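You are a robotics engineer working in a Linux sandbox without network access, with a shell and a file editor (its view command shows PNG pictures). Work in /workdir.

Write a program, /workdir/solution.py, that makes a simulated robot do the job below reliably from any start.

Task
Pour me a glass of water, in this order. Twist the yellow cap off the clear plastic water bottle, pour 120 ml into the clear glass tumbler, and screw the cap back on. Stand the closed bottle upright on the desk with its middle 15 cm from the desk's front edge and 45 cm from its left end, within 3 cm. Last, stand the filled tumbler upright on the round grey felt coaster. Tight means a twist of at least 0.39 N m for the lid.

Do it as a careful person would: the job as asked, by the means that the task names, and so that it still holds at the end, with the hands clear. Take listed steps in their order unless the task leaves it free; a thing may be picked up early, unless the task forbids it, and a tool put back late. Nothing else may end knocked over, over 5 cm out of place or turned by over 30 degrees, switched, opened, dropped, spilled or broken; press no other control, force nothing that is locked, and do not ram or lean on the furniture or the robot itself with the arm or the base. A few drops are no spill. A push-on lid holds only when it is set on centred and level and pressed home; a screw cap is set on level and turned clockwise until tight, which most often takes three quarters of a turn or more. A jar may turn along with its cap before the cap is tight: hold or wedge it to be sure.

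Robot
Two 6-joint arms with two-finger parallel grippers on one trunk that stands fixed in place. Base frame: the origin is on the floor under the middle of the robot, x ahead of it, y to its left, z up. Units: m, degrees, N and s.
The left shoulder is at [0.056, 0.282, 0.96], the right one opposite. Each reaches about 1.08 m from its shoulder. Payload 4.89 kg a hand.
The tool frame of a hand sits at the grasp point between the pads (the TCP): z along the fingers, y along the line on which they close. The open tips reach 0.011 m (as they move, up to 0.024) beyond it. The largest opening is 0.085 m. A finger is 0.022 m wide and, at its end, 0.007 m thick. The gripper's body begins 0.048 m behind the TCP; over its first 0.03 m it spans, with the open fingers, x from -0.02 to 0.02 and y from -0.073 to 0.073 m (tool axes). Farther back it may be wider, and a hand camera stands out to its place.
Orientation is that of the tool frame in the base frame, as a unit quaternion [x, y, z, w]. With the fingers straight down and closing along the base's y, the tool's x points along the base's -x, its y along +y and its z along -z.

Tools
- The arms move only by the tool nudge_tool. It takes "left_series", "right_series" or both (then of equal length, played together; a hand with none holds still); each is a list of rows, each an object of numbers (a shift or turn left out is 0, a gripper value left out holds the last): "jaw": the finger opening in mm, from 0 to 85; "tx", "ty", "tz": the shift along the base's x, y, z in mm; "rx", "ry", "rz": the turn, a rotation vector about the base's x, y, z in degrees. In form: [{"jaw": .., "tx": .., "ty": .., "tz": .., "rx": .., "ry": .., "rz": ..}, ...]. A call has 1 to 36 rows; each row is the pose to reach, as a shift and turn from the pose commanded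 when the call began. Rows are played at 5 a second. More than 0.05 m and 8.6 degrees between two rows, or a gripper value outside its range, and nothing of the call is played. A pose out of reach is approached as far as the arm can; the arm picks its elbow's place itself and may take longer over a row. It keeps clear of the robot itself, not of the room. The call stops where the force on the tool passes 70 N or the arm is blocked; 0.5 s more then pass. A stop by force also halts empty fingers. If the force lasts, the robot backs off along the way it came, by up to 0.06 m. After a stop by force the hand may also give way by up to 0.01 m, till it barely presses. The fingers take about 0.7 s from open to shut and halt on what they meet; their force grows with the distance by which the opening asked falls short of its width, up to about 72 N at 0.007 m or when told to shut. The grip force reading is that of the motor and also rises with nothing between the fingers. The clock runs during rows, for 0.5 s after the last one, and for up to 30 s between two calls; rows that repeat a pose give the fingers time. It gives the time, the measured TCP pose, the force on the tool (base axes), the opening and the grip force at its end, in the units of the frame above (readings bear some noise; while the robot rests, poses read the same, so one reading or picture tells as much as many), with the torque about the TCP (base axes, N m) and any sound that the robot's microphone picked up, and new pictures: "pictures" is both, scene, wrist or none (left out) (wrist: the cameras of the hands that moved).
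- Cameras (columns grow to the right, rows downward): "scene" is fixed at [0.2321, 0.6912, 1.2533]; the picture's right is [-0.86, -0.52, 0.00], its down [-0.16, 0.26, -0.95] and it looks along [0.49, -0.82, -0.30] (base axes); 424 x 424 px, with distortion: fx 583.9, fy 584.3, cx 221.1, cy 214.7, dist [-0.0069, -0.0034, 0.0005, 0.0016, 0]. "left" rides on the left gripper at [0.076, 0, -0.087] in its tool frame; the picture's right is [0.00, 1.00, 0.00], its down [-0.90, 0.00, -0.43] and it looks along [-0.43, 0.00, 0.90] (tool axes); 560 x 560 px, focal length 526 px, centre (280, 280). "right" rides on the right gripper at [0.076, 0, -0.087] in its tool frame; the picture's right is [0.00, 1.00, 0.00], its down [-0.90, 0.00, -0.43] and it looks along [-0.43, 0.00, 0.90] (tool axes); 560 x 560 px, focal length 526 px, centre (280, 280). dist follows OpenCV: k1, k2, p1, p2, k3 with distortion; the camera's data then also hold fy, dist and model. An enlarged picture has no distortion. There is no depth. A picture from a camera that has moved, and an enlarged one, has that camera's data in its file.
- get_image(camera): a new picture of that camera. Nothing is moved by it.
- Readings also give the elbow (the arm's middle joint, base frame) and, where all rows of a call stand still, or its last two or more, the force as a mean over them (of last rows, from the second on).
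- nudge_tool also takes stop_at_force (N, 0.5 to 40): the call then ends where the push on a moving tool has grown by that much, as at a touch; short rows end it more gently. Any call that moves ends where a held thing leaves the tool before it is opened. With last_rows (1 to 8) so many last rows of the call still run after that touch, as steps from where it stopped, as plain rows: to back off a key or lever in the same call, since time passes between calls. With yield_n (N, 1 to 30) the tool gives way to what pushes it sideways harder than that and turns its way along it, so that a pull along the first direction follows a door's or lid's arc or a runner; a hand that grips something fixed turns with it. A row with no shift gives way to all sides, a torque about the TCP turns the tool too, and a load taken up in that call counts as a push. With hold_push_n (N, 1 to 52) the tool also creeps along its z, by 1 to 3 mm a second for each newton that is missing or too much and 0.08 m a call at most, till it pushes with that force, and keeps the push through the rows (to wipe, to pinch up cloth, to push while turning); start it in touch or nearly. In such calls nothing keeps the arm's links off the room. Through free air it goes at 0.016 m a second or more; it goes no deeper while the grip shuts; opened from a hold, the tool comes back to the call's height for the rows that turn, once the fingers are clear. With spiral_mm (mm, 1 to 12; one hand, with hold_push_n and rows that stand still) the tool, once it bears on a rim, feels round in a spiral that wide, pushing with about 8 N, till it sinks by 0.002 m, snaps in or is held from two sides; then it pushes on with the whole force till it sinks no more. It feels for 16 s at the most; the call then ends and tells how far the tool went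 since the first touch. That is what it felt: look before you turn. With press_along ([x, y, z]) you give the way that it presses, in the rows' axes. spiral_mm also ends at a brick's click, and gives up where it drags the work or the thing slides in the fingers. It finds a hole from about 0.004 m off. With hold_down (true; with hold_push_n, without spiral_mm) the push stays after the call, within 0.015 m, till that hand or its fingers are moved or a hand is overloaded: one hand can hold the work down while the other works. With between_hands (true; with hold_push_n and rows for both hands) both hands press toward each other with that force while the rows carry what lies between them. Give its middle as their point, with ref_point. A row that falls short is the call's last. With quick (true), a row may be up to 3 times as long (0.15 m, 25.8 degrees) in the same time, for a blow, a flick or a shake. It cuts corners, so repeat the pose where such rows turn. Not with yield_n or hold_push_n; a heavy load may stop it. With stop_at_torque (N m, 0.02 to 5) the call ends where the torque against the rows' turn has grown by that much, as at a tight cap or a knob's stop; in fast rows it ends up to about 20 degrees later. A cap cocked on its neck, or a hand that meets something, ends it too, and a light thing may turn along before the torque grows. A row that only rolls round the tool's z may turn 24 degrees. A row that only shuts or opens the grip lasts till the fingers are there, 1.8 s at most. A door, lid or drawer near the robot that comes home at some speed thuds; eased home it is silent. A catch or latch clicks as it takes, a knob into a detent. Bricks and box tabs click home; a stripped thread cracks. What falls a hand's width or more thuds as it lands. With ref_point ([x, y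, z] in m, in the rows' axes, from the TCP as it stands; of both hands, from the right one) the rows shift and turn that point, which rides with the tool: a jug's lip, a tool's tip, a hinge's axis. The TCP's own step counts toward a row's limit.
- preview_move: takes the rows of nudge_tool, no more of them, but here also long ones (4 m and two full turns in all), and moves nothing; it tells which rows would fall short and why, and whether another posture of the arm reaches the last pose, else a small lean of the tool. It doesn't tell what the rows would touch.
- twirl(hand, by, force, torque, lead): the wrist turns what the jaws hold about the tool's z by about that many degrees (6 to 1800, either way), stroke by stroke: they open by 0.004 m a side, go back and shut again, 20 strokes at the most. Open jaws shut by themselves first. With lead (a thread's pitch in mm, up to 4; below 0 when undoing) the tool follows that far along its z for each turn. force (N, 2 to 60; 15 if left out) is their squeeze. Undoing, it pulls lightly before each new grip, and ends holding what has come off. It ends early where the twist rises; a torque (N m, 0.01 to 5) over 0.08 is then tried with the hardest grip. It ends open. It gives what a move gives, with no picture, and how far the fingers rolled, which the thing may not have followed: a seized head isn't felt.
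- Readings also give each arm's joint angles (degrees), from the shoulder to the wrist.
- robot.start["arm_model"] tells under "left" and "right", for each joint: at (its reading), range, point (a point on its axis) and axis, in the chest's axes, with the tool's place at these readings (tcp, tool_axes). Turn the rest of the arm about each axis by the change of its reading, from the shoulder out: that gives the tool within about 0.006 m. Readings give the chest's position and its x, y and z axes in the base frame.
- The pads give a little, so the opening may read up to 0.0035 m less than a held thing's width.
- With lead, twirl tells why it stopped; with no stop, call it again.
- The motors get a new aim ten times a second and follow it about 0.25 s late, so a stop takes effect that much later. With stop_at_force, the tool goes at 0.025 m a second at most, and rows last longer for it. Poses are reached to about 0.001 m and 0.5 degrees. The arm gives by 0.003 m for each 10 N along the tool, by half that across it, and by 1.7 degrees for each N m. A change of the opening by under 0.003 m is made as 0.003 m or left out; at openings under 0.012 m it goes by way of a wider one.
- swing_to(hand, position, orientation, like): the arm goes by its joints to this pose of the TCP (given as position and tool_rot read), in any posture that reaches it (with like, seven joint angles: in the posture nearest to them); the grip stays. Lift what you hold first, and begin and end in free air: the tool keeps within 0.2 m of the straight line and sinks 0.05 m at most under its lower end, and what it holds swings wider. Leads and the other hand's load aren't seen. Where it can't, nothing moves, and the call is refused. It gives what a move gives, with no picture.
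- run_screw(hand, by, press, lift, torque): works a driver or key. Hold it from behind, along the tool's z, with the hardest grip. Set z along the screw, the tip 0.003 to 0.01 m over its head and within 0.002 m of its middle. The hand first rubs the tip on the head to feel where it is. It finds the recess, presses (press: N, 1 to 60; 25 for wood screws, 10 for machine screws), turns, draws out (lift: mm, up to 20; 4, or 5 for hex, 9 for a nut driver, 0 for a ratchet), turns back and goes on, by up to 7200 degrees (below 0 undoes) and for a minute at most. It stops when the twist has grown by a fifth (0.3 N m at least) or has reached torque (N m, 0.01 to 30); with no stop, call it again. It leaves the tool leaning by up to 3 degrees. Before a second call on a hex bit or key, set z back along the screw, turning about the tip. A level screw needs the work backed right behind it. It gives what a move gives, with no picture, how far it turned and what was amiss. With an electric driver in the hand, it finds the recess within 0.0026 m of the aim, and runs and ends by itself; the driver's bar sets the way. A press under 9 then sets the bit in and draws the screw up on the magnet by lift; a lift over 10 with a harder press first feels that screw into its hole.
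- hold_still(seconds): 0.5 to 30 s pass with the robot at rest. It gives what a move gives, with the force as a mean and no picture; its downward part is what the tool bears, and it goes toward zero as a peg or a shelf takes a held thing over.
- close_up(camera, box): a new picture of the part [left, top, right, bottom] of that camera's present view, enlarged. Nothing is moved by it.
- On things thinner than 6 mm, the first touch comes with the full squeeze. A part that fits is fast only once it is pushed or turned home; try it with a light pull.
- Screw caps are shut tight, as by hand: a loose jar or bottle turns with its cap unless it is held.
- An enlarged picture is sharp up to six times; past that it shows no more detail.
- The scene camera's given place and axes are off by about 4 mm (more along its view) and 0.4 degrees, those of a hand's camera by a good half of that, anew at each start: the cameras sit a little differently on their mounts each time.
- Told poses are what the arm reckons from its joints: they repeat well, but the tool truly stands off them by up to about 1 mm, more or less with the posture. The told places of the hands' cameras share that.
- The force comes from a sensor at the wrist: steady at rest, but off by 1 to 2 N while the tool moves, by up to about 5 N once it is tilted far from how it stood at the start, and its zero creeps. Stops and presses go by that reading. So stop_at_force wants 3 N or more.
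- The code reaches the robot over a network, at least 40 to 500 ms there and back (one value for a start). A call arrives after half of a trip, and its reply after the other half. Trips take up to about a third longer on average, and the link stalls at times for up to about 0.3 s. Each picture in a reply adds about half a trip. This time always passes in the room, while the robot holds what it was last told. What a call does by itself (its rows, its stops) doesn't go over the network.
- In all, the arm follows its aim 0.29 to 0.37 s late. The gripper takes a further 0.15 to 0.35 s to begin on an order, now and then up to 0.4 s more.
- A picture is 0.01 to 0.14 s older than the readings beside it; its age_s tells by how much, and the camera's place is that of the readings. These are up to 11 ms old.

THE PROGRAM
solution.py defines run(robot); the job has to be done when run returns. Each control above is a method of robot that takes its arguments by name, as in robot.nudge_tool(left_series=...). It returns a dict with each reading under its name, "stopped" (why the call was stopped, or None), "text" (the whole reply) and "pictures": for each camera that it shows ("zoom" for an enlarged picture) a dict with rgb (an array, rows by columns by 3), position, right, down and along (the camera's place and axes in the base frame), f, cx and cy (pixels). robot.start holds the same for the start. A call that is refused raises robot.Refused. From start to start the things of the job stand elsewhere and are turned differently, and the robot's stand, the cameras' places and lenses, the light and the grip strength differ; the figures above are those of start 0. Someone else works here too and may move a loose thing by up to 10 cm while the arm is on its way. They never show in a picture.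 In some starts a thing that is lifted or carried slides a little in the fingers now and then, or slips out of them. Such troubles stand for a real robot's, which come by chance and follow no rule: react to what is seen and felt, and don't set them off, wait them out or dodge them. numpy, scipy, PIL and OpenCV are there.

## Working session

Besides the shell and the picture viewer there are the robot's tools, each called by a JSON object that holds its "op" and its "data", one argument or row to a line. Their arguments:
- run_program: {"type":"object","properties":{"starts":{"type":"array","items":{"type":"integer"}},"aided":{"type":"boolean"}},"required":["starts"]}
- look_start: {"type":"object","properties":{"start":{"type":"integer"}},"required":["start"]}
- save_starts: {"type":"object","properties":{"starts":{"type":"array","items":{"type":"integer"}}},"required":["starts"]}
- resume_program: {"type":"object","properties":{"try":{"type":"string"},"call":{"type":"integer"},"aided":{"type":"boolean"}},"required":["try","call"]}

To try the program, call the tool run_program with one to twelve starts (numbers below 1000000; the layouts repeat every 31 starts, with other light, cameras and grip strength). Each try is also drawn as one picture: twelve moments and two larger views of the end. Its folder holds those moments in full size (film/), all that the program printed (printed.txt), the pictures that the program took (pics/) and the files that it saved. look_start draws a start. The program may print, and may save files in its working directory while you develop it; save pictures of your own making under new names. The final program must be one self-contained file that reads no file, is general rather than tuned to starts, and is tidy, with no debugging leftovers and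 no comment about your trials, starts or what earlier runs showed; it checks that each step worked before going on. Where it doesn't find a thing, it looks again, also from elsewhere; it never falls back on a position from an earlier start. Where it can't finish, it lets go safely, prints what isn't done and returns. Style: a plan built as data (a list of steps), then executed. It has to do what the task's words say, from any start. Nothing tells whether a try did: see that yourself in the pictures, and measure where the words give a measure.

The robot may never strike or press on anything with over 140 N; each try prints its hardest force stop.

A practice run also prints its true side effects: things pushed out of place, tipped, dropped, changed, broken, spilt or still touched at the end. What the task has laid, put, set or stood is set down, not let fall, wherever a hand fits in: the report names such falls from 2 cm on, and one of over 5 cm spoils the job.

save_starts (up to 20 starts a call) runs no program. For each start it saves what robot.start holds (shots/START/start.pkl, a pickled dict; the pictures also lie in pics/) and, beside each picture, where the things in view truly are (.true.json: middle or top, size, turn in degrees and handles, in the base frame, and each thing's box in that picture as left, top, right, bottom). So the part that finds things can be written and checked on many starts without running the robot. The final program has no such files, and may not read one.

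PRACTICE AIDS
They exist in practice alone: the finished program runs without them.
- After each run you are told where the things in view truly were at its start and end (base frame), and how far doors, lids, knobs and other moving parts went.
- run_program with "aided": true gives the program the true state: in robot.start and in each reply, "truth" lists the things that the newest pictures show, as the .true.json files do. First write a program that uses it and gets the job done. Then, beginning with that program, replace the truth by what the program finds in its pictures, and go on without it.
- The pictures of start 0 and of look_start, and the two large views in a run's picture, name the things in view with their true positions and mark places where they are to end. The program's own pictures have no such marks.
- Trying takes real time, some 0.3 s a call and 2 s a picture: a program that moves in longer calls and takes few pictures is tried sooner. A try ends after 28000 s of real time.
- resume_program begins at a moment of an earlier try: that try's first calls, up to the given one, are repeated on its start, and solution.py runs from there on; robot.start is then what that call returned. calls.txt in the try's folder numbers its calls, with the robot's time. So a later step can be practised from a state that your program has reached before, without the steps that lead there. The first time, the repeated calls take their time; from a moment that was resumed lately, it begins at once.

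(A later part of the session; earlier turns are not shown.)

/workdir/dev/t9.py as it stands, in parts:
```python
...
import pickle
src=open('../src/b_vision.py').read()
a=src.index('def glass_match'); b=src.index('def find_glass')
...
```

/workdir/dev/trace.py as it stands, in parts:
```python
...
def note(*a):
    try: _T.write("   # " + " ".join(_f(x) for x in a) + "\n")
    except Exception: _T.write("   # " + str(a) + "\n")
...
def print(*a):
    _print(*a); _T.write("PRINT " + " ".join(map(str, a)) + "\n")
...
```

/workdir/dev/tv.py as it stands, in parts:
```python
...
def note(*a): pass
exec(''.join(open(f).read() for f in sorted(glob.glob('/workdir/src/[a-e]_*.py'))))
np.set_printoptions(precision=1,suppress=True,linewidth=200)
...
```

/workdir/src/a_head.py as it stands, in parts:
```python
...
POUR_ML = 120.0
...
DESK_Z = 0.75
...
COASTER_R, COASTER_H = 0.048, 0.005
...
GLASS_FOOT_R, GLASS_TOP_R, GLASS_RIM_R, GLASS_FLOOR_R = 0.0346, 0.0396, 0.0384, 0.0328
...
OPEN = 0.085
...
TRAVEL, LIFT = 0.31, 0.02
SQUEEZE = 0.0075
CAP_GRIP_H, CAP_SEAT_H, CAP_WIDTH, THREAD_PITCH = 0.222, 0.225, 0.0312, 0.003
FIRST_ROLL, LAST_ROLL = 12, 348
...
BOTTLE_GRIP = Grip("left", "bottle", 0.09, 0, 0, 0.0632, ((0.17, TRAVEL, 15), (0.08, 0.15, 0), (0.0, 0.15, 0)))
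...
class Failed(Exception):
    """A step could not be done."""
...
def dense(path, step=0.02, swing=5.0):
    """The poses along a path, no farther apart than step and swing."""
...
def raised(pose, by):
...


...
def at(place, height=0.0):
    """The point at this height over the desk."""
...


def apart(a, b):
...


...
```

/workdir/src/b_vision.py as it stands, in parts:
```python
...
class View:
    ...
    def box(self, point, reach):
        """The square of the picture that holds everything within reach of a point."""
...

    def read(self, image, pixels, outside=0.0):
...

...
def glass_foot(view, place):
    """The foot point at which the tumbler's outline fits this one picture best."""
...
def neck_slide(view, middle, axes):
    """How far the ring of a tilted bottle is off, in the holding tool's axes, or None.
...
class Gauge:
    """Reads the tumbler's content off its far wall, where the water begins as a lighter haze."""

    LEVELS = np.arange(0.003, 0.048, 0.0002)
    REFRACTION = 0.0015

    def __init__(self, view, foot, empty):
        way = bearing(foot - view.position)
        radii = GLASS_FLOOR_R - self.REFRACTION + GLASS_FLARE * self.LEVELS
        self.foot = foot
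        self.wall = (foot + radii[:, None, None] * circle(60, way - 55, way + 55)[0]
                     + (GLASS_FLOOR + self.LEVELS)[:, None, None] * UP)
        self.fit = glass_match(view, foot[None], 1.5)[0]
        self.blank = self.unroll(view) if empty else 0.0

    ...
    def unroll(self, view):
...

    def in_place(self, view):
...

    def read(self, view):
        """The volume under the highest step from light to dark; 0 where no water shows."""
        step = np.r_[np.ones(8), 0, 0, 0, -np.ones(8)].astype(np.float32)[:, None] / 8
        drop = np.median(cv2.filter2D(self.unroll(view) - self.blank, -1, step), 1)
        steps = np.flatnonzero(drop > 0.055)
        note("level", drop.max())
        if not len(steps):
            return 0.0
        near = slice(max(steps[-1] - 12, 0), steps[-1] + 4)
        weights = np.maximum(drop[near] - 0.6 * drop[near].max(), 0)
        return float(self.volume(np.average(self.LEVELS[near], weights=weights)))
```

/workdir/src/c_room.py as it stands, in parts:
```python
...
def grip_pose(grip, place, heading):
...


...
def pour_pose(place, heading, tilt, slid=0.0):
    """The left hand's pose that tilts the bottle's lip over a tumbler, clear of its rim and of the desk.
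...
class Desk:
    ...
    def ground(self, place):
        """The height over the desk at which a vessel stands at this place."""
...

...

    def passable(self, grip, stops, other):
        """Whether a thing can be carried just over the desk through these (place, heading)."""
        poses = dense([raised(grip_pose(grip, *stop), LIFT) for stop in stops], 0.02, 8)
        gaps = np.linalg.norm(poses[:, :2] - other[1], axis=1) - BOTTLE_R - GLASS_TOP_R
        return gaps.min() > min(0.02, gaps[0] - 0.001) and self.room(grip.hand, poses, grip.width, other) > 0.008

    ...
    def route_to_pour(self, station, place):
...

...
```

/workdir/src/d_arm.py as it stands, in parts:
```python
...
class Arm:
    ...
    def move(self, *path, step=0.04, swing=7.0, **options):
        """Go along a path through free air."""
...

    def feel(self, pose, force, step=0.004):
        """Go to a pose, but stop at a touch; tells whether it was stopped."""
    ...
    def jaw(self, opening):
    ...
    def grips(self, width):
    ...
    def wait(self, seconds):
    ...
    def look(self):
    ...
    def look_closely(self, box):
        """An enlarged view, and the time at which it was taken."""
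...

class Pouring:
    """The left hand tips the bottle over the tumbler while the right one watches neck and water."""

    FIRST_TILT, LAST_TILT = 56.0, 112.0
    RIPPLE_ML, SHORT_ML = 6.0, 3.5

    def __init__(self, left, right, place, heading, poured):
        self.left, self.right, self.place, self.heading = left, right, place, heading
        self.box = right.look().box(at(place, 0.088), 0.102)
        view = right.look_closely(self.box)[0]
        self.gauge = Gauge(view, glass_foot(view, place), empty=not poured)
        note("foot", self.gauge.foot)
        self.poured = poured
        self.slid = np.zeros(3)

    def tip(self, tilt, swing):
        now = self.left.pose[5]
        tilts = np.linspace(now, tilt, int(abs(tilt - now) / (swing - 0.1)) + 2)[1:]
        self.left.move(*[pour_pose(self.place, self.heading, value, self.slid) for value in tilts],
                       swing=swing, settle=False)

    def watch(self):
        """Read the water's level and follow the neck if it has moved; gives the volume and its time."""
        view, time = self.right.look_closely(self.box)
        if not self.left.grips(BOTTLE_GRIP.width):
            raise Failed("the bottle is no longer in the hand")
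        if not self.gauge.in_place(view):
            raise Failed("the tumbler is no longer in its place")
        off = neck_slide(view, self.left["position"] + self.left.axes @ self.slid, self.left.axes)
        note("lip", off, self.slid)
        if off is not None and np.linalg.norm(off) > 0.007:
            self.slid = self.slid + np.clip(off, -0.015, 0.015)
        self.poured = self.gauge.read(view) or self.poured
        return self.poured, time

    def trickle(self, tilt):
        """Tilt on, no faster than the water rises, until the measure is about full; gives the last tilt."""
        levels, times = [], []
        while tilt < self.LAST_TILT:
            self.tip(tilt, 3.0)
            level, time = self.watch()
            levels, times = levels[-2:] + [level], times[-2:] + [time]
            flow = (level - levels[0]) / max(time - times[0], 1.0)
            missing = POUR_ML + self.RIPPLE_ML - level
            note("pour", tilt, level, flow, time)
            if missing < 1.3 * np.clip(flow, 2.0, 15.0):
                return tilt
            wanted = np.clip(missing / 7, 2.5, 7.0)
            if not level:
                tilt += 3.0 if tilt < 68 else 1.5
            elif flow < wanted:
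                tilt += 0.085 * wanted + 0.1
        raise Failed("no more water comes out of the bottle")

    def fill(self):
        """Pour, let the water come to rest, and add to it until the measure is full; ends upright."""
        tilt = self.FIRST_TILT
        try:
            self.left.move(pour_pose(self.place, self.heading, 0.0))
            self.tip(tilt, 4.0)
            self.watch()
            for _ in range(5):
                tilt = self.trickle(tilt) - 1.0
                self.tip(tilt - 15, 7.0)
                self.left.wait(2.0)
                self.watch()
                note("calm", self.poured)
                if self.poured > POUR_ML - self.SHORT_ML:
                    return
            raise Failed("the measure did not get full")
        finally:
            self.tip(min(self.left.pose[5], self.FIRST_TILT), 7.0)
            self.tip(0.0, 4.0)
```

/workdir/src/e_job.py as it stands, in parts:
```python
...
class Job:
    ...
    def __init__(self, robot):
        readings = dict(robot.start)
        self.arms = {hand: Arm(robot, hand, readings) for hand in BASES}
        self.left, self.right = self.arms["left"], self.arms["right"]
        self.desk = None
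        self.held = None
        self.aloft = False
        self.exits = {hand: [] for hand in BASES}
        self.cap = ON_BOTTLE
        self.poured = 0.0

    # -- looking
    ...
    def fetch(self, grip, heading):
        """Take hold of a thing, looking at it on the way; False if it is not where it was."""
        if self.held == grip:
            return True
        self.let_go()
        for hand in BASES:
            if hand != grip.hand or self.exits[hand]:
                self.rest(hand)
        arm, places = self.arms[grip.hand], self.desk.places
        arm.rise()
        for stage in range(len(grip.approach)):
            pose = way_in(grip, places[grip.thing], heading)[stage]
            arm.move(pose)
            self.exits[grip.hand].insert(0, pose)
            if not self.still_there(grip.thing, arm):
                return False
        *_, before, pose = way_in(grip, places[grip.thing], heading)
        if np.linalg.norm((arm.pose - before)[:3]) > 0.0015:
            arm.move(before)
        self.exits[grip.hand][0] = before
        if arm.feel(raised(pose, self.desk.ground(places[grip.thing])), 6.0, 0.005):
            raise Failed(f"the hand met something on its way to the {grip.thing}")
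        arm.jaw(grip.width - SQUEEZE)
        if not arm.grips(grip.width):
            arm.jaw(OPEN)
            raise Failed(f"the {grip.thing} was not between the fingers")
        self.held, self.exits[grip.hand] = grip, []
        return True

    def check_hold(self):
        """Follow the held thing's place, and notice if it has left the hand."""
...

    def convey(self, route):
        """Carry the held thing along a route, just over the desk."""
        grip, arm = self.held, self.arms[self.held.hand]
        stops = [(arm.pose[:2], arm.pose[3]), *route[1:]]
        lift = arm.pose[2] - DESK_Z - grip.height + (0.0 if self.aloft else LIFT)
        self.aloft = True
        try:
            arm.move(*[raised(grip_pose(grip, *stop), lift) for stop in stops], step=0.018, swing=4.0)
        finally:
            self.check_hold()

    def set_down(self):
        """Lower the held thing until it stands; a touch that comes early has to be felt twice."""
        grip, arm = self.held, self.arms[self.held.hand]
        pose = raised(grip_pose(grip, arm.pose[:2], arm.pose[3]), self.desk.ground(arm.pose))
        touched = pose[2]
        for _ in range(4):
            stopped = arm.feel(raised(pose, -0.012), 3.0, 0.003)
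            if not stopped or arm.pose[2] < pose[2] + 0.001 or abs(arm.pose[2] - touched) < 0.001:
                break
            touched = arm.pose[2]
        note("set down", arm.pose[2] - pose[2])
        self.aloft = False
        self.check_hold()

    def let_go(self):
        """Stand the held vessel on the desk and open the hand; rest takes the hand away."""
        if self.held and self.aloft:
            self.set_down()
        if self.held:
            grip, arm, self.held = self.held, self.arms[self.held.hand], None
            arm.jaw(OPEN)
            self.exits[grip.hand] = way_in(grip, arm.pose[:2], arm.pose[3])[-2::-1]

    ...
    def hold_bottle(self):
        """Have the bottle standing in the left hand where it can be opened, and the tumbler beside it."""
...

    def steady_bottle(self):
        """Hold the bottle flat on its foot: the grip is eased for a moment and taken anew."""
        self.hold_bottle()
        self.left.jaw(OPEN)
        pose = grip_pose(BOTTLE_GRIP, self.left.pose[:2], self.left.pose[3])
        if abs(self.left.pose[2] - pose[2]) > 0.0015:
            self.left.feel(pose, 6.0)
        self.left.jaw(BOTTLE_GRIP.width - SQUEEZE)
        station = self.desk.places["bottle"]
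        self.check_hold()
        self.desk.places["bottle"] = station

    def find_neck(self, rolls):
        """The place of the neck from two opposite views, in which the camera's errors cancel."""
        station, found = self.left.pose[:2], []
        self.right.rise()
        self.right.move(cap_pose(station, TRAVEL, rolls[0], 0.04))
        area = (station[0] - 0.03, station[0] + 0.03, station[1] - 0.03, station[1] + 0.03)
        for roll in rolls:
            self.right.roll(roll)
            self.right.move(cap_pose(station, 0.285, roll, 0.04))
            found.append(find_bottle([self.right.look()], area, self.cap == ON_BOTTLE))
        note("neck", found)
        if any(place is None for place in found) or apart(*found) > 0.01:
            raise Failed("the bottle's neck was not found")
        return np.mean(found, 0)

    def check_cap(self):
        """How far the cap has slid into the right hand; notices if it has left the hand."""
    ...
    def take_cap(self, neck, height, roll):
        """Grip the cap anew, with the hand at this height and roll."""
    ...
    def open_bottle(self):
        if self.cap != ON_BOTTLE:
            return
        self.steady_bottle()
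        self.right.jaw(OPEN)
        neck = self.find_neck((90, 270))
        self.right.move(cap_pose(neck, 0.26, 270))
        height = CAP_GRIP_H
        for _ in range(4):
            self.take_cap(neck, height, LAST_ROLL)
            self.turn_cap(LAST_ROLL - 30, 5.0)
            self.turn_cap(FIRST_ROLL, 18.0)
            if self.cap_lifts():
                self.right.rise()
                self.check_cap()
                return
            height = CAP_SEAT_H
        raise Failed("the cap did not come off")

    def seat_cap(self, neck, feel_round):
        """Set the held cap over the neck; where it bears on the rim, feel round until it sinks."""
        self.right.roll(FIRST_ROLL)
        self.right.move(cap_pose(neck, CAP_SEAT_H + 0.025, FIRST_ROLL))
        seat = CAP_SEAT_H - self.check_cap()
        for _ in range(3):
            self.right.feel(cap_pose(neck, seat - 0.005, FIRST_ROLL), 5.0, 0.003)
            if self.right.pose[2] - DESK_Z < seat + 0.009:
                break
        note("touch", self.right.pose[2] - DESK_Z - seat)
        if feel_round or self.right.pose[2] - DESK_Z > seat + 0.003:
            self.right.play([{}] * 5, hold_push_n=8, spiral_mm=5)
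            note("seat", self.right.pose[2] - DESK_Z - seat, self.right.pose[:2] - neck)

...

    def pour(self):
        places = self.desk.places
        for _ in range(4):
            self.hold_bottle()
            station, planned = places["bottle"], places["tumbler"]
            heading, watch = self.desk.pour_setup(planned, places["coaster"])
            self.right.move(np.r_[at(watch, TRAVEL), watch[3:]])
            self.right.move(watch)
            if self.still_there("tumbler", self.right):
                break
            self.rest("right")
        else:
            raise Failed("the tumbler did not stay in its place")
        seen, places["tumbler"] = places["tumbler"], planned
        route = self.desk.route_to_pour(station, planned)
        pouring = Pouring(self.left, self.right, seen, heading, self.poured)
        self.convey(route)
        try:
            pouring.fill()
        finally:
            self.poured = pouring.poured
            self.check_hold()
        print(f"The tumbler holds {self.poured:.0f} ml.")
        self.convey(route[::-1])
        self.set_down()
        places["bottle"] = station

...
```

```bash
cd /workdir; cp -r src /tmp/src_v2; python3 - <<'E'
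import re
def sub(f,a,b):
    s=open(f).read(); assert s.count(a)==1,(f,a,s.count(a)); open(f,'w').write(s.replace(a,b))
V,R,A,J,H='src/b_vision.py','src/c_room.py','src/d_arm.py','src/e_job.py','src/a_head.py'
sub(H,"SQUEEZE = 0.0075\n","SQUEEZE, LEAST_LOAD_N = 0.0075, 1.4\n")
sub(V,"    REFRACTION = 0.0015\n","    REFRACTION, MENISCUS = 0.0015, 0.0017\n")
sub(V,"    LEVELS = np.arange(0.003, 0.048, 0.0002)","    LEVELS = np.arange(0.003, 0.049, 0.0002)")
sub(V,"def __init__(self, view, foot, empty):","def __init__(self, view, foot):")
sub(V,"self.blank = self.unroll(view) if empty else 0.0","self.blank = self.unroll(view)")
sub(V,'"""The volume under the highest step from light to dark; 0 where no water shows."""','"""The volume under the highest new step from light to dark; 0 where no new water shows."""')
sub(V,"np.average(self.LEVELS[near], weights=weights)))","np.average(self.LEVELS[near], weights=weights) - self.MENISCUS))")
sub(R,'''    def passable(self, grip, stops, other):''','''    def legs(self, poses):
        """The poses of a carry in legs, which are short near the coaster so that no slide drags it far."""
        near = [k for k in range(1, len(poses)) if apart(poses[k], self.places["coaster"]) < COASTER_R + GLASS_TOP_R]
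        return np.split(poses, near[::2])

    def passable(self, grip, stops, other):''')
s=open(A).read()
s=s[:s.index("class Pouring:")]+'''class Pouring:
    """The left hand tips the bottle over the tumbler while the right one watches neck and water."""

    FIRST_TILT, LAST_TILT = 56.0, 112.0
    RIPPLE_ML, SHORT_ML = 6.0, 3.5

    def __init__(self, left, right):
        self.left, self.right = left, right
        self.poured, self.tilt = 0.0, self.FIRST_TILT
        self.place = self.heading = self.box = self.gauge = self.slid = None

    @property
    def full(self):
        return self.poured > POUR_ML - self.SHORT_ML

    def aim(self, place, heading):
        """Take the measure of the tumbler that stands before the right hand's camera."""
        self.place, self.heading, self.slid = place, heading, np.zeros(3)
        self.box = self.right.look().box(at(place, 0.088), 0.102)
        view = self.right.look_closely(self.box)[0]
        self.gauge = Gauge(view, glass_foot(view, place))
        note("foot", self.gauge.foot)

    def tip(self, tilt, swing):
        now = self.left.pose[5]
        tilts = np.linspace(now, tilt, int(abs(tilt - now) / (swing - 0.1)) + 2)[1:]
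        self.left.move(*[pour_pose(self.place, self.heading, value, self.slid) for value in tilts],
                       swing=swing, settle=False)

    def watch(self):
        """Read the water's level and follow the neck if it has moved; gives the picture's time."""
        view, time = self.right.look_closely(self.box)
        if not self.left.grips(BOTTLE_GRIP.width):
            raise Failed("the bottle is no longer in the hand")
        if not self.gauge.in_place(view):
            raise Failed("the tumbler is no longer in its place")
        off = neck_slide(view, self.left["position"] + self.left.axes @ self.slid, self.left.axes)
        note("lip", off, self.slid)
        if off is not None and np.linalg.norm(off) > 0.007:
            self.slid = self.slid + np.clip(off, -0.015, 0.015)
        self.poured = self.gauge.read(view) or self.poured
        return time

    def trickle(self):
        """Tilt on, no faster than the water rises, until the measure is about full."""
        levels, times = [], []
        while self.tilt < self.LAST_TILT:
            self.tip(self.tilt, 3.0)
            times = times[-2:] + [self.watch()]
            levels = levels[-2:] + [self.poured]
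            flow = (levels[-1] - levels[0]) / max(times[-1] - times[0], 1.0)
            missing = POUR_ML + self.RIPPLE_ML - self.poured
            note("pour", self.tilt, self.poured, flow, times[-1])
            if missing < 1.3 * np.clip(flow, 2.0, 15.0):
                return
            wanted = np.clip(missing / 7, 2.5, 7.0)
            if not self.poured:
                self.tilt += 3.0 if self.tilt < 68 else 1.5
            elif flow < wanted:
                self.tilt += 0.085 * wanted + 0.1
        raise Failed("no more water comes out of the bottle")

    def fill(self):
        """Pour, let the water come to rest, and add to it until the measure is full; ends upright."""
        try:
            self.left.move(pour_pose(self.place, self.heading, 0.0))
            self.tip(self.FIRST_TILT, 4.0)
            self.watch()
            for _ in range(5):
                self.trickle()
                self.tilt -= 1.0
                self.tip(self.tilt - 15, 7.0)
                self.left.wait(2.0)
                self.watch()
                note("calm", self.poured)
                if self.full:
                    return
            raise Failed("the measure did not get full")
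        finally:
            self.tilt = max(self.tilt - 4.0, self.FIRST_TILT)
            self.tip(min(self.left.pose[5], self.FIRST_TILT), 7.0)
            self.tip(0.0, 4.0)
'''
open(A,'w').write(s)
sub(J,"        self.aloft = False\n        self.exits","        self.aloft = False\n        self.tare = 0.0\n        self.exits")
sub(J,"        self.poured = 0.0\n","        self.pouring = Pouring(self.left, self.right)\n")
sub(J,'''        arm.jaw(grip.width - SQUEEZE)
        if not arm.grips(grip.width):
            arm.jaw(OPEN)
            raise Failed(f"the {grip.thing} was not between the fingers")
        self.held, self.exits[grip.hand] = grip, []
        return True
''','''        self.shut_on(grip)
        return True

    def shut_on(self, grip):
        """Shut the open hand on the thing that stands between its fingers."""
        arm = self.arms[grip.hand]
        self.tare = arm["contact_force"][2]
        arm.jaw(grip.width - SQUEEZE)
        if not arm.grips(grip.width):
            arm.jaw(OPEN)
            raise Failed(f"the {grip.thing} was not between the fingers")
        self.held, self.exits[grip.hand] = grip, []

    def regrip(self):
        """Let the held thing stand flat on its foot for a moment, and grip it anew at the right height."""
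        grip, arm = self.held, self.arms[self.held.hand]
        self.let_go()
        pose = raised(grip_pose(grip, arm.pose[:2], arm.pose[3]), self.desk.ground(arm.pose))
        if abs(arm.pose[2] - pose[2]) > 0.0015:
            arm.feel(pose, 6.0)
        self.shut_on(grip)
''')
s=open(J).read()
a=s.index("    def convey(self, route):"); b=s.index("    def set_down(self):")
s=s[:a]+'''    def lift(self):
        if not self.aloft:
            self.aloft = True
            arm = self.arms[self.held.hand]
            arm.move(raised(arm.pose, LIFT), step=0.01, settle=False)

    def convey(self, route):
        """Carry the held thing along a route, just over the desk; where it slides down, grip it anew."""
        grip, arm = self.held, self.arms[self.held.hand]
        stops = [(arm.pose[:2], arm.pose[3]), *route[1:]]
        for leg in self.desk.legs(dense([grip_pose(grip, *stop) for stop in stops], 0.018, 4.0)):
            try:
                self.lift()
                arm.move(*raised(leg, arm.pose[2] - leg[0, 2]), step=0.02, swing=4.5)
            finally:
                self.check_hold()
            note("load", self.tare - arm["contact_force"][2])
            if self.tare - arm["contact_force"][2] < LEAST_LOAD_N:
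                print(f"The {grip.thing} has slid in the fingers; gripping it anew.")
                self.regrip()
        self.lift()

'''+s[b:]
a=s.index("    def steady_bottle(self):"); b=s.index("    def find_neck(self, rolls):")
s=s[:a]+s[b:]
s=s.replace("        self.steady_bottle()\n","        self.hold_bottle()\n        self.regrip()\n")
open(J,'w').write(s)
sub(J,'''        seat = CAP_SEAT_H - self.check_cap()
''','''        slid = self.check_cap()
        seat = CAP_SEAT_H - slid
''')
sub(J,'''        if feel_round or self.right.pose[2] - DESK_Z > seat + 0.003:
''','''        if slid > 0.017:
            self.take_cap(neck, CAP_SEAT_H, FIRST_ROLL)
        elif feel_round or self.right.pose[2] - DESK_Z > seat + 0.003:
''')
sub(J,'''        """Set the held cap over the neck; where it bears on the rim, feel round until it sinks."""''','''        """Set the held cap over the neck; where it bears on the rim, feel round until it sinks.

        A cap that has slid deep into the hand is left on the neck and gripped anew."""''')
sub(J,'''    def pour(self):
        places = self.desk.places
''','''    def pour(self):
        if self.pouring.full:
            return
        places = self.desk.places
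''')
sub(J,'''        seen, places["tumbler"] = places["tumbler"], planned
        route = self.desk.route_to_pour(station, planned)
        pouring = Pouring(self.left, self.right, seen, heading, self.poured)
        self.convey(route)
        try:
            pouring.fill()
        finally:
            self.poured = pouring.poured
            self.check_hold()
        print(f"The tumbler holds {self.poured:.0f} ml.")
''','''        self.pouring.aim(places["tumbler"], heading)
        places["tumbler"] = planned
        route = self.desk.route_to_pour(station, planned)
        self.convey(route)
        try:
            self.pouring.fill()
        finally:
            self.check_hold()
        print(f"The tumbler holds {self.pouring.poured:.0f} ml.")
''')
E
dev/build.sh; cat dev/mock.py
```

```text
1423 solution.py
import sys,os,json,numpy as np
os.makedirs('/tmp/mock',exist_ok=True)
import p1
from scipy.spatial.transform import Rotation as Rot
def go(i,le=None,fault=None):
    os.chdir('/tmp/mock'); G={}; exec(open('/workdir/solution.py').read(),G)
    T=p1.truth(i); f,l=p1.desk_of(i); l=l or le or 0.5
    W={'bottle':np.array(T['water bottle']),'tumbler':np.array(T['tumbler']),'coaster':np.array(T['grey felt coaster'])}
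    class Refused(Exception): pass
    class R:
        def __init__(s):
            s.Refused=Refused; s.t=0; s.p={'left':np.array([.49,.27,1.19]),'right':np.array([.51,-.22,1.19])}; s.R={h:np.diag([-1.,1,-1]) for h in s.p}
            s.w={h:0.085 for h in s.p}; s.held={h:None for h in s.p}; s.turn=255; s.vol=0; s.flow=0; s.M=0; s.F={h:0 for h in s.p}; s.start=s.reply()
        def reply(s,stop=None,**k):
            r={'time':round(s.t,1),'stopped':stop,'text':'','pictures':{}}
            for h in s.p: r.update({h+'_position':s.p[h].round(4).tolist(),h+'_tool_rot':Rot.from_matrix(s.R[h]).as_quat().round(3).tolist(),h+'_width':s.w[h],h+'_contact_force':[0,0,s.F[h]],h+'_mean force':[0,0,s.F[h]],h+'_moment':[0,0,s.M],h+'_joint angles':[0]*7})
            r.update(k); return r
        def tick(s,dt):
            s.t+=dt
            if s.held['left']=='bottle':
                tilt=np.degrees(np.arccos(np.clip(s.R['left'][2,0],-1,1))); s.vol+=max(0,(tilt-73)*15-s.vol)/8*dt
        def nudge_tool(s,left_series=None,right_series=None,**k):
            h='left' if left_series else 'right'; rows=left_series or right_series; assert 1<=len(rows)<=36
            json.dumps([rows,k]); p0,R0=s.p[h].copy(),s.R[h].copy(); stop=None; s.tick(0.2)
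            for row in rows:
                p=p0+np.array([row.get(a,0) for a in('tx','ty','tz')])/1000; Rn=Rot.from_rotvec([row.get(a,0) for a in('rx','ry','rz')],degrees=True).as_matrix()@R0
                d=Rot.from_matrix(s.R[h].T@Rn).as_rotvec(degrees=True)
                assert np.linalg.norm(p-s.p[h])<=0.05 and (np.linalg.norm(d)<=8.6 or (np.linalg.norm(d[:2])<0.5 and abs(d[2])<=24)),(p-s.p[h],d)
                s.F[h]=-5 if s.held[h] in W and p[2]>(0.8405 if s.held[h]=='bottle' else 0.8165 if h=='right' else 0.8125) else 0
                if s.held[h]=='cap' and np.linalg.norm(p[:2]-W['bottle'])<0.01:
                    if p[2]<0.978: s.turn+=d[2]; s.turn=max(s.turn,0); s.M=max(0,s.turn-235)*0.03
                    if 'stop_at_torque' in k and s.M>k['stop_at_torque']: stop='torque'
                    if s.turn>0 and p[2]>0.979: stop='as much as was asked'; break
                    if 'stop_at_force' in k and p[2]<0.975 and p[2]<s.p[h][2]: p[2]=0.975; stop='as much as was asked'
                s.p[h],s.R[h]=p,Rn; s.tick(0.2)
                if s.held[h] in W and s.R[h][2,0]*(1 if h=='left' else -1)>0.7: W[s.held[h]]=p[:2].copy()
                if 'jaw' in row:
                    s.held[h]=None; s.w[h]=row['jaw']/1000
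                    for n,w,q,lo,hi in (('cap',0.0312,W['bottle'],0.95,1.0),('bottle',0.0632,W['bottle'],0.8,0.9),('tumbler',0.0772,W['tumbler'],0.8,0.85)):
                        if s.w[h]<w and np.linalg.norm(p[:2]-q)<0.015 and lo<p[2]<hi: s.held[h]=n; s.w[h]=w; break
                if fault: stop=fault(s,h,W) or stop
                if stop: break
            s.tick(0.5); return s.reply(stop)
        def swing_to(s,hand,position,orientation,like):
            json.dumps([position,orientation,like]); s.p[hand]=np.array(position); s.R[hand]=Rot.from_quat(orientation).as_matrix(); s.tick(3); return s.reply()
        def hold_still(s,seconds): s.tick(seconds+0.5); return s.reply()
        def pic(s,h):
            A=s.R[h]@G['CAMERA_AXES']; s.tick(0.3)
            return dict(rgb=np.zeros((560,560,3),np.uint8),position=s.p[h]+s.R[h]@G['CAMERA_AT'],right=A[:,0],down=A[:,1],along=A[:,2],f=526,cx=280,cy=280,age_s=0.05)
        def get_image(s,camera): return dict(text='',stopped=None,pictures={camera:s.pic(camera)})
        def close_up(s,camera,box): json.dumps(box); return dict(text='',stopped=None,pictures={'zoom':s.pic(camera)})
    r=R()
    def seen(n,h):
        def f(views,area,*a):
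            ok=[v for v in views if np.abs(v.project(G['at'](W[n],h))-280).max()<270]
            return W[n]+np.random.randn(2)*0.001 if ok and area[0]<W[n][0]<area[1] and area[2]<W[n][1]<area[3] else None
        return f
    G.update(camera_shift=lambda v:np.zeros(3),find_desk=lambda v:(f,l),find_bottle=seen('bottle',0.21),find_glass=seen('tumbler',0.05),find_coaster=seen('coaster',0),neck_slide=lambda *a:np.zeros(3),cap_slide=lambda v:0.0,glass_foot=lambda v,p:G['at'](p))
    G['Gauge'].read=lambda s,v: r.vol+7*(r.R['left'][2,0]<0.35) if r.vol>5 else 0.0; G['Gauge'].in_place=lambda s,v:True
    G['run'](r); print(i,'t',round(r.t),'vol',round(r.vol),'turn',r.turn,np.round(W['bottle']-(f+.15,l-.45),3),np.round(W['tumbler']-W['coaster'],3),r.held)
if __name__=='__main__':
    for i in map(int,sys.argv[1:]): go(i)
```

```bash
cd /workdir; cat > dev/ed.py <<'E'
V,R,A,J,H=['/workdir/src/'+f for f in ('b_vision.py','c_room.py','d_arm.py','e_job.py','a_head.py')]
def sub(f,a,b):
    s=open(f).read(); assert s.count(a)==1,(f,a,s.count(a)); open(f,'w').write(s.replace(a,b))
E
cd dev; python3 - <<'E'
from ed import *
sub(J,"                self.regrip()\n        self.lift()\n","                self.regrip()\n")
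sub(J,'''        self.convey(route)
        try:
            self.pouring.fill()''','''        self.convey(route)
        try:
            self.lift()
            self.pouring.fill()''')
sub(J,'''has to be felt twice."""
        grip''','''has to be felt twice."""
        if not self.aloft:
            return
        grip''')
sub(J,'''        if self.held and self.aloft:
            self.set_down()
        if self.held:''','''        self.set_down()
        if self.held:''')
sub(J,'''    def lift(self):
''','''    def lift(self):
        """Take the held thing just off the desk."""
''')
E
./build.sh; python3 mock.py 0 1 5 12 13 17 24 30 2>&1 | tail -30
```

```text
1425 solution.py
The tumbler holds 118 ml.
Done.
0 t 240 vol 118 turn 254.0200480215524 [-0.  0.] [ 0. -0.] {'left': None, 'right': None}
The tumbler holds 118 ml.
Done.
1 t 287 vol 118 turn 253.87916370554055 [-0.  0.] [ 0.    -0.001] {'left': None, 'right': None}
The tumbler holds 118 ml.
Done.
5 t 263 vol 118 turn 253.9307225670233 [0. 0.] [-0.002 -0.001] {'left': None, 'right': None}
The tumbler holds 119 ml.
Done.
12 t 286 vol 119 turn 253.9645675163495 [-0. -0.] [-0.001 -0.   ] {'left': None, 'right': None}
The tumbler holds 119 ml.
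Done.
13 t 264 vol 119 turn 253.99774826121055 [-0.  0.] [-0.001  0.001] {'left': None, 'right': None}
The tumbler holds 118 ml.
Done.
17 t 314 vol 118 turn 253.96460965268776 [ 0. -0.] [-0.     0.001] {'left': None, 'right': None}
The tumbler holds 118 ml.
Done.
24 t 316 vol 118 turn 253.97133570259507 [-0. -0.] [-0. -0.] {'left': None, 'right': None}
The tumbler holds 119 ml.
Done.
30 t 270 vol 119 turn 253.93676962247403 [-0. -0.] [-0.     0.001] {'left': None, 'right': None}
```

{"op": "run_program", "data": {
  "starts": [17,30,15,19,25,27,9,10,11,14,16,18],
  "aided": true
}}

```text
start 17: the program ran to its end; ended at 299 s after 212 calls; force stops 0; side effects: none; picture: runs/015_start17/film.png
truly, at the start (base frame, m): water bottle middle [0.729, 0.085, 0.856], turned 37.0 degrees; tumbler middle [0.888, 0.164, 0.796], turned 89.0 degrees; grey felt coaster middle [0.742, -0.207, 0.752], turned -82.0 degrees; lid middle [0.729, 0.085, 0.96], turned 36.0 degrees
truly, at the end (base frame, m): water bottle middle [0.83, 0.049, 0.856], turned 44.0 degrees; tumbler middle [0.74, -0.206, 0.801], turned 71.0 degrees; grey felt coaster middle [0.742, -0.207, 0.752], turned -82.0 degrees
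truly, parts that move: control key slides from 0 (shut) to 4 (open) mm: -0 at the start, -0 to -0 on the way, -0 at the end; menu key slides from 0 (shut) to 4 (open) mm: -0 at the start, -0 to -0 on the way, -0 at the end; shift key slides from 0 (shut) to 4 (open) mm: -0 at the start, -0 to -0 on the way, -0 at the end; alt key slides from 0 (shut) to 4 (open) mm: -0 at the start, -0 to -0 on the way, -0 at the end; caps lock key slides from 0 (shut) to 4 (open) mm: -0 at the start, -0 to -0 on the way, -0 at the end; z key slides from 0 (shut) to 4 (open) mm: -0 at the start, -0 to -0 on the way, -0 at the end; tab key slides from 0 (shut) to 4 (open) mm: -0 at the start, -0 to -0 on the way, -0 at the end; a key slides from 0 (shut) to 4 (open) mm: -0 at the start, -0 to -0 on the way, -0 at the end
The tumbler holds 120 ml.
Done.

start 30: the program ran to its end; ended at 354 s after 196 calls; force stops 0; side effects: none; picture: runs/015_start30/film.png
truly, at the start (base frame, m): water bottle middle [0.784, 0.045, 0.856], turned 151.0 degrees; tumbler middle [1.007, -0.028, 0.796], turned 176.0 degrees; grey felt coaster middle [0.867, -0.321, 0.752], turned 143.0 degrees; lid middle [0.784, 0.045, 0.96], turned 151.0 degrees
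truly, at the end (base frame, m): water bottle middle [0.83, 0.054, 0.856], turned 152.0 degrees; tumbler middle [0.869, -0.322, 0.801], turned 161.0 degrees; grey felt coaster middle [0.867, -0.321, 0.752], turned 143.0 degrees
truly, parts that move: remote sleep button slides from 0 (shut) to 2 (open) mm: -0 at the start, -0 to -0 on the way, -0 at the end; remote timer button slides from 0 (shut) to 2 (open) mm: -0 at the start, -0 to -0 on the way, -0 at the end; remote fan button slides from 0 (shut) to 2 (open) mm: -0 at the start, -0 to -0 on the way, -0 at the end; remote swing button slides from 0 (shut) to 2 (open) mm: -0 at the start, -0 to -0 on the way, -0 at the end; remote plus button slides from 0 (shut) to 2 (open) mm: -0 at the start, -0 to -0 on the way, -0 at the end; remote minus button slides from 0 (shut) to 2 (open) mm: -0 at the start, -0 to -0 on the way, -0 at the end; remote power button slides from 0 (shut) to 2 (open) mm: -0 at the start, -0 to -0 on the way, -0 at the end; remote battery cover slides from 0 (shut) to 50 (open) mm: 0 at the start, 0 to 0 on the way, 0 at the end
The tumbler holds 129 ml.
Done.

start 15: the program ran to its end; ended at 288 s after 195 calls; force stops 0; side effects: none; picture: runs/015_start15/film.png
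truly, at the start (base frame, m): water bottle middle [0.791, 0.306, 0.856], turned 84.0 degrees; tumbler middle [0.99, -0.029, 0.796], turned 3.0 degrees; grey felt coaster middle [0.738, -0.287, 0.752], turned 30.0 degrees; lid middle [0.791, 0.306, 0.96], turned 84.0 degrees
truly, at the end (base frame, m): water bottle middle [0.781, 0.052, 0.856], turned 67.0 degrees; tumbler middle [0.739, -0.285, 0.801], turned -9.0 degrees; desk front strip top [0.76, -0.6, 0.75], turned -90.0 degrees; grey felt coaster middle [0.738, -0.287, 0.752], turned 30.0 degrees; lid middle [0.781, 0.052, 0.96], turned 140.0 degrees
truly, parts that move: remote sleep button slides from 0 (shut) to 2 (open) mm: -0 at the start, -0 to -0 on the way, -0 at the end; remote timer button slides from 0 (shut) to 2 (open) mm: -0 at the start, -0 to -0 on the way, -0 at the end; remote fan button slides from 0 (shut) to 2 (open) mm: -0 at the start, -0 to -0 on the way, -0 at the end; remote swing button slides from 0 (shut) to 2 (open) mm: -0 at the start, -0 to -0 on the way, -0 at the end; remote plus button slides from 0 (shut) to 2 (open) mm: -0 at the start, -0 to -0 on the way, -0 at the end; remote minus button slides from 0 (shut) to 2 (open) mm: -0 at the start, -0 to -0 on the way, -0 at the end; remote power button slides from 0 (shut) to 2 (open) mm: -0 at the start, -0 to -0 on the way, -0 at the end; remote battery cover slides from 0 (shut) to 50 (open) mm: 0 at the start, 0 to 0 on the way, 0 at the end
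The tumbler holds 118 ml.
Done.

start 19: the program ran to its end; ended at 306 s after 196 calls; force stops 0; side effects: none; picture: runs/015_start19/film.png
truly, at the start (base frame, m): water bottle middle [0.92, 0.067, 0.856], turned 23.0 degrees; tumbler middle [0.947, -0.065, 0.796], turned -92.0 degrees; grey felt coaster middle [0.729, -0.405, 0.752], turned 54.0 degrees
truly, at the end (base frame, m): water bottle middle [0.831, -0.003, 0.856], turned 17.0 degrees; tumbler middle [0.73, -0.407, 0.801], turned -109.0 degrees; grey felt coaster middle [0.729, -0.405, 0.752], turned 54.0 degrees
truly, parts that move: remote sleep button slides from 0 (shut) to 2 (open) mm: -0 at the start, -0 to -0 on the way, -0 at the end; remote timer button slides from 0 (shut) to 2 (open) mm: -0 at the start, -0 to -0 on the way, -0 at the end; remote fan button slides from 0 (shut) to 2 (open) mm: -0 at the start, -0 to -0 on the way, -0 at the end; remote swing button slides from 0 (shut) to 2 (open) mm: -0 at the start, -0 to -0 on the way, -0 at the end; remote battery cover slides from 0 (shut) to 50 (open) mm: 0 at the start, 0 to 0 on the way, 0 at the end; remote plus button slides from 0 (shut) to 2 (open) mm: -0 at the start, -0 to -0 on the way, -0 at the end; remote minus button slides from 0 (shut) to 2 (open) mm: -0 at the start, -0 to -0 on the way, -0 at the end; remote mode button slides from 0 (shut) to 2 (open) mm: -0 at the start, -0 to -0 on the way, -0 at the end
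The tumbler holds 121 ml.
Done.

start 25: the program ran to its end; ended at 435 s after 305 calls; force stops 0; side effects: none; picture: runs/015_start25/film.png
truly, at the start (base frame, m): water bottle middle [0.839, 0.124, 0.856], turned -88.0 degrees; tumbler middle [0.864, -0.005, 0.796], turned -19.0 degrees; grey felt coaster middle [0.75, -0.259, 0.752], turned -106.0 degrees; lid middle [0.839, 0.124, 0.96], turned -88.0 degrees
truly, at the end (base frame, m): water bottle middle [0.733, 0.06, 0.856], turned -102.0 degrees; tumbler middle [0.834, -0.064, 0.796], turned -25.0 degrees; grey felt coaster middle [0.75, -0.259, 0.752], turned -106.0 degrees
truly, parts that move: remote battery cover slides from 0 (shut) to 50 (open) mm: 0 at the start, 0 to 0 on the way, 0 at the end; remote timer button slides from 0 (shut) to 2 (open) mm: -0 at the start, -0 to -0 on the way, -0 at the end; remote sleep button slides from 0 (shut) to 2 (open) mm: -0 at the start, -0 to -0 on the way, -0 at the end; remote swing button slides from 0 (shut) to 2 (open) mm: -0 at the start, -0 to -0 on the way, -0 at the end; remote fan button slides from 0 (shut) to 2 (open) mm: -0 at the start, -0 to -0 on the way, -0 at the end; remote minus button slides from 0 (shut) to 2 (open) mm: -0 at the start, -0 to -0 on the way, -0 at the end; remote plus button slides from 0 (shut) to 2 (open) mm: -0 at the start, -0 to -0 on the way, -0 at the end; remote mode button slides from 0 (shut) to 2 (open) mm: -0 at the start, -0 to -0 on the way, -0 at the end
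The tumbler stands elsewhere; planning anew.
The tumbler holds 117 ml.
Could not screw the cap back on: the bottle's neck was not found.
Could not screw the cap back on: the bottle's neck was not found.
Could not screw the cap back on: the bottle's neck was not found.
Could not screw the cap back on: the bottle's neck was not found.
Not done: screw the cap back on; stand the bottle at its place; stand the tumbler on the coaster.

start 27: the program ran to its end; ended at 380 s after 206 calls; force stops 0; side effects: none; picture: runs/015_start27/film.png
truly, at the start (base frame, m): water bottle middle [0.915, 0.338, 0.856], turned 27.0 degrees; tumbler middle [0.965, -0.178, 0.796], turned 91.0 degrees; grey felt coaster middle [0.807, -0.3, 0.752], turned 144.0 degrees; lid middle [0.915, 0.338, 0.96], turned 27.0 degrees
truly, at the end (base frame, m): water bottle middle [0.878, 0.052, 0.856], turned 8.0 degrees; tumbler middle [0.801, -0.302, 0.801], turned 81.0 degrees; grey felt coaster middle [0.807, -0.3, 0.752], turned 144.0 degrees
truly, parts that move: remote timer button slides from 0 (shut) to 2 (open) mm: -0 at the start, -0 to -0 on the way, -0 at the end; remote battery cover slides from 0 (shut) to 50 (open) mm: 0 at the start, 0 to 0 on the way, 0 at the end; remote sleep button slides from 0 (shut) to 2 (open) mm: -0 at the start, -0 to -0 on the way, -0 at the end; remote swing button slides from 0 (shut) to 2 (open) mm: -0 at the start, -0 to -0 on the way, -0 at the end; control key slides from 0 (shut) to 4 (open) mm: -0 at the start, -0 to -0 on the way, -0 at the end; remote fan button slides from 0 (shut) to 2 (open) mm: -0 at the start, -0 to -0 on the way, -0 at the end; menu key slides from 0 (shut) to 4 (open) mm: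 -0 at the start, -0 to -0 on the way, -0 at the end; remote minus button slides from 0 (shut) to 2 (open) mm: -0 at the start, -0 to -0 on the way, -0 at the end
The tumbler stands elsewhere; planning anew.
The tumbler holds 122 ml.
Done.

start 9: the program ran to its end; ended at 299 s after 204 calls; force stops 0; side effects: none; picture: runs/015_start9/film.png
truly, at the start (base frame, m): water bottle middle [0.767, 0.193, 0.856], turned -170.0 degrees; tumbler middle [0.904, -0.194, 0.796], turned -178.0 degrees; grey felt coaster middle [0.732, -0.126, 0.752], turned 51.0 degrees; lid middle [0.767, 0.193, 0.96], turned -170.0 degrees
truly, at the end (base frame, m): water bottle middle [0.783, 0.0, 0.856], turned 177.0 degrees; tumbler middle [0.734, -0.126, 0.801], turned -169.0 degrees; grey felt coaster middle [0.732, -0.126, 0.752], turned 51.0 degrees
truly, parts that move: remote timer button slides from 0 (shut) to 2 (open) mm: -0 at the start, -0 to -0 on the way, -0 at the end; remote sleep button slides from 0 (shut) to 2 (open) mm: -0 at the start, -0 to -0 on the way, -0 at the end; remote swing button slides from 0 (shut) to 2 (open) mm: -0 at the start, -0 to -0 on the way, -0 at the end; remote fan button slides from 0 (shut) to 2 (open) mm: -0 at the start, -0 to -0 on the way, -0 at the end; control key slides from 0 (shut) to 4 (open) mm: -0 at the start, -0 to -0 on the way, -0 at the end; remote minus button slides from 0 (shut) to 2 (open) mm: -0 at the start, -0 to -0 on the way, -0 at the end; remote plus button slides from 0 (shut) to 2 (open) mm: -0 at the start, -0 to -0 on the way, -0 at the end; menu key slides from 0 (shut) to 4 (open) mm: -0 at the start, -0 to -0 on the way, -0 at the end
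The tumbler holds 119 ml.
Done.

start 10: the program ran to its end; ended at 330 s after 244 calls; force stops 0; side effects: none; picture: runs/015_start10/film.png
truly, at the start (base frame, m): water bottle middle [0.872, 0.304, 0.856], turned -14.0 degrees; tumbler middle [0.941, -0.125, 0.796], turned 34.0 degrees; grey felt coaster middle [0.731, -0.088, 0.752], turned -177.0 degrees; lid middle [0.872, 0.304, 0.96], turned -14.0 degrees
truly, at the end (base frame, m): water bottle middle [0.834, 0.049, 0.856], turned -36.0 degrees; tumbler middle [0.73, -0.089, 0.801], turned 24.0 degrees; grey felt coaster middle [0.729, -0.086, 0.752], turned -177.0 degrees
truly, parts that move: remote timer button slides from 0 (shut) to 2 (open) mm: -0 at the start, -0 to -0 on the way, -0 at the end; remote sleep button slides from 0 (shut) to 2 (open) mm: -0 at the start, -0 to -0 on the way, -0 at the end; remote swing button slides from 0 (shut) to 2 (open) mm: -0 at the start, -0 to -0 on the way, -0 at the end; remote fan button slides from 0 (shut) to 2 (open) mm: -0 at the start, -0 to -0 on the way, -0 at the end; control key slides from 0 (shut) to 4 (open) mm: -0 at the start, -0 to -0 on the way, -0 at the end; remote battery cover slides from 0 (shut) to 50 (open) mm: 0 at the start, 0 to 0 on the way, 0 at the end; remote minus button slides from 0 (shut) to 2 (open) mm: -0 at the start, -0 to -0 on the way, -0 at the end; remote plus button slides from 0 (shut) to 2 (open) mm: -0 at the start, -0 to -0 on the way, -0 at the end
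The tumbler stands elsewhere; planning anew.
The tumbler holds 117 ml.
The tumbler has slid in the fingers; gripping it anew.
Done.

start 11: the program ran to its end; ended at 341 s after 204 calls; force stops 0; side effects: none; picture: runs/015_start11/film.png
truly, at the start (base frame, m): water bottle middle [0.793, 0.22, 0.856], turned 160.0 degrees; tumbler middle [0.873, -0.072, 0.796], turned 155.0 degrees; grey felt coaster middle [0.737, -0.227, 0.752], turned 96.0 degrees; lid middle [0.793, 0.22, 0.96], turned 160.0 degrees
truly, at the end (base frame, m): water bottle middle [0.783, 0.1, 0.856], turned 150.0 degrees; tumbler middle [0.738, -0.226, 0.801], turned 143.0 degrees; grey felt coaster middle [0.737, -0.227, 0.752], turned 96.0 degrees; lid middle [0.783, 0.1, 0.96], turned -137.0 degrees
truly, parts that move: remote timer button slides from 0 (shut) to 2 (open) mm: -0 at the start, -0 to -0 on the way, -0 at the end; remote sleep button slides from 0 (shut) to 2 (open) mm: -0 at the start, -0 to -0 on the way, -0 at the end; remote swing button slides from 0 (shut) to 2 (open) mm: -0 at the start, -0 to -0 on the way, -0 at the end; remote battery cover slides from 0 (shut) to 50 (open) mm: 0 at the start, 0 to 0 on the way, 0 at the end; remote fan button slides from 0 (shut) to 2 (open) mm: -0 at the start, -0 to -0 on the way, -0 at the end; remote minus button slides from 0 (shut) to 2 (open) mm: -0 at the start, -0 to -0 on the way, -0 at the end; remote plus button slides from 0 (shut) to 2 (open) mm: -0 at the start, -0 to -0 on the way, -0 at the end; remote mode button slides from 0 (shut) to 2 (open) mm: -0 at the start, -0 to -0 on the way, -0 at the end
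The tumbler stands elsewhere; planning anew.
The tumbler holds 121 ml.
Done.

start 14: the program ran to its end; ended at 300 s after 218 calls; force stops 0; side effects: felt coaster was pushed out of place; picture: runs/015_start14/film.png
truly, at the start (base frame, m): water bottle middle [0.964, 0.229, 0.856], turned 95.0 degrees; tumbler middle [0.89, -0.104, 0.796], turned -143.0 degrees; grey felt coaster middle [0.765, -0.173, 0.752], turned -174.0 degrees
truly, at the end (base frame, m): water bottle middle [0.831, 0.048, 0.856], turned 79.0 degrees; tumbler middle [0.695, -0.213, 0.801], turned -143.0 degrees; grey felt coaster middle [0.697, -0.212, 0.752], turned -168.0 degrees
truly, parts that move: remote sleep button slides from 0 (shut) to 2 (open) mm: -0 at the start, -0 to -0 on the way, -0 at the end; remote timer button slides from 0 (shut) to 2 (open) mm: -0 at the start, -0 to -0 on the way, -0 at the end; remote fan button slides from 0 (shut) to 2 (open) mm: -0 at the start, -0 to -0 on the way, -0 at the end; remote swing button slides from 0 (shut) to 2 (open) mm: -0 at the start, -0 to -0 on the way, -0 at the end; remote plus button slides from 0 (shut) to 2 (open) mm: -0 at the start, -0 to -0 on the way, -0 at the end; remote minus button slides from 0 (shut) to 2 (open) mm: -0 at the start, -0 to -0 on the way, -0 at the end; remote battery cover slides from 0 (shut) to 50 (open) mm: 0 at the start, 0 to 0 on the way, 0 at the end; remote power button slides from 0 (shut) to 2 (open) mm: -0 at the start, -0 to -0 on the way, -0 at the end
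The tumbler holds 130 ml.
The tumbler has slid in the fingers; gripping it anew.
Done.

start 16: the program ran to its end; ended at 306 s after 194 calls; force stops 0; side effects: none; picture: runs/015_start16/film.png
truly, at the start (base frame, m): water bottle middle [0.84, 0.21, 0.856], turned 162.0 degrees; tumbler middle [0.899, -0.168, 0.796], turned -168.0 degrees; desk front strip top [0.76, -0.65, 0.75], turned -90.0 degrees; grey felt coaster middle [0.683, -0.201, 0.752], turned -85.0 degrees; lid middle [0.84, 0.21, 0.96], turned 162.0 degrees
truly, at the end (base frame, m): water bottle middle [0.78, 0.0, 0.856], turned 147.0 degrees; tumbler middle [0.684, -0.203, 0.801], turned -165.0 degrees; desk front strip top [0.76, -0.65, 0.75], turned -90.0 degrees; grey felt coaster middle [0.683, -0.201, 0.752], turned -85.0 degrees
truly, parts that move: remote timer button slides from 0 (shut) to 2 (open) mm: -0 at the start, -0 to -0 on the way, -0 at the end; remote sleep button slides from 0 (shut) to 2 (open) mm: -0 at the start, -0 to -0 on the way, -0 at the end; remote swing button slides from 0 (shut) to 2 (open) mm: -0 at the start, -0 to -0 on the way, -0 at the end; remote fan button slides from 0 (shut) to 2 (open) mm: -0 at the start, -0 to -0 on the way, -0 at the end; remote minus button slides from 0 (shut) to 2 (open) mm: -0 at the start, -0 to -0 on the way, -0 at the end; remote battery cover slides from 0 (shut) to 50 (open) mm: 0 at the start, 0 to 0 on the way, 0 at the end; remote plus button slides from 0 (shut) to 2 (open) mm: -0 at the start, -0 to -0 on the way, -0 at the end; control key slides from 0 (shut) to 4 (open) mm: -0 at the start, -0 to -0 on the way, -0 at the end
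The tumbler holds 119 ml.
Done.

start 18: the program ran to its end; ended at 306 s after 190 calls; force stops 0; side effects: none; picture: runs/015_start18/film.png
truly, at the start (base frame, m): water bottle middle [0.68, 0.177, 0.856], turned -57.0 degrees; tumbler middle [0.882, -0.221, 0.796], turned 101.0 degrees; grey felt coaster middle [0.667, -0.272, 0.752], turned -87.0 degrees; lid middle [0.68, 0.177, 0.96], turned -57.0 degrees
truly, at the end (base frame, m): water bottle middle [0.78, 0.003, 0.856], turned -65.0 degrees; tumbler middle [0.667, -0.274, 0.801], turned 72.0 degrees; grey felt coaster middle [0.667, -0.272, 0.752], turned -87.0 degrees
truly, parts that move: remote timer button slides from 0 (shut) to 2 (open) mm: -0 at the start, -0 to -0 on the way, -0 at the end; remote sleep button slides from 0 (shut) to 2 (open) mm: -0 at the start, -0 to -0 on the way, -0 at the end; control key slides from 0 (shut) to 4 (open) mm: -0 at the start, -0 to -0 on the way, -0 at the end; remote swing button slides from 0 (shut) to 2 (open) mm: -0 at the start, -0 to -0 on the way, -0 at the end; remote battery cover slides from 0 (shut) to 50 (open) mm: 0 at the start, 0 to 0 on the way, 0 at the end; remote fan button slides from 0 (shut) to 2 (open) mm: -0 at the start, -0 to -0 on the way, -0 at the end; remote minus button slides from 0 (shut) to 2 (open) mm: -0 at the start, -0 to -0 on the way, -0 at the end; menu key slides from 0 (shut) to 4 (open) mm: -0 at the start, -0 to -0 on the way, -0 at the end
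The tumbler holds 129 ml.
Done.
```

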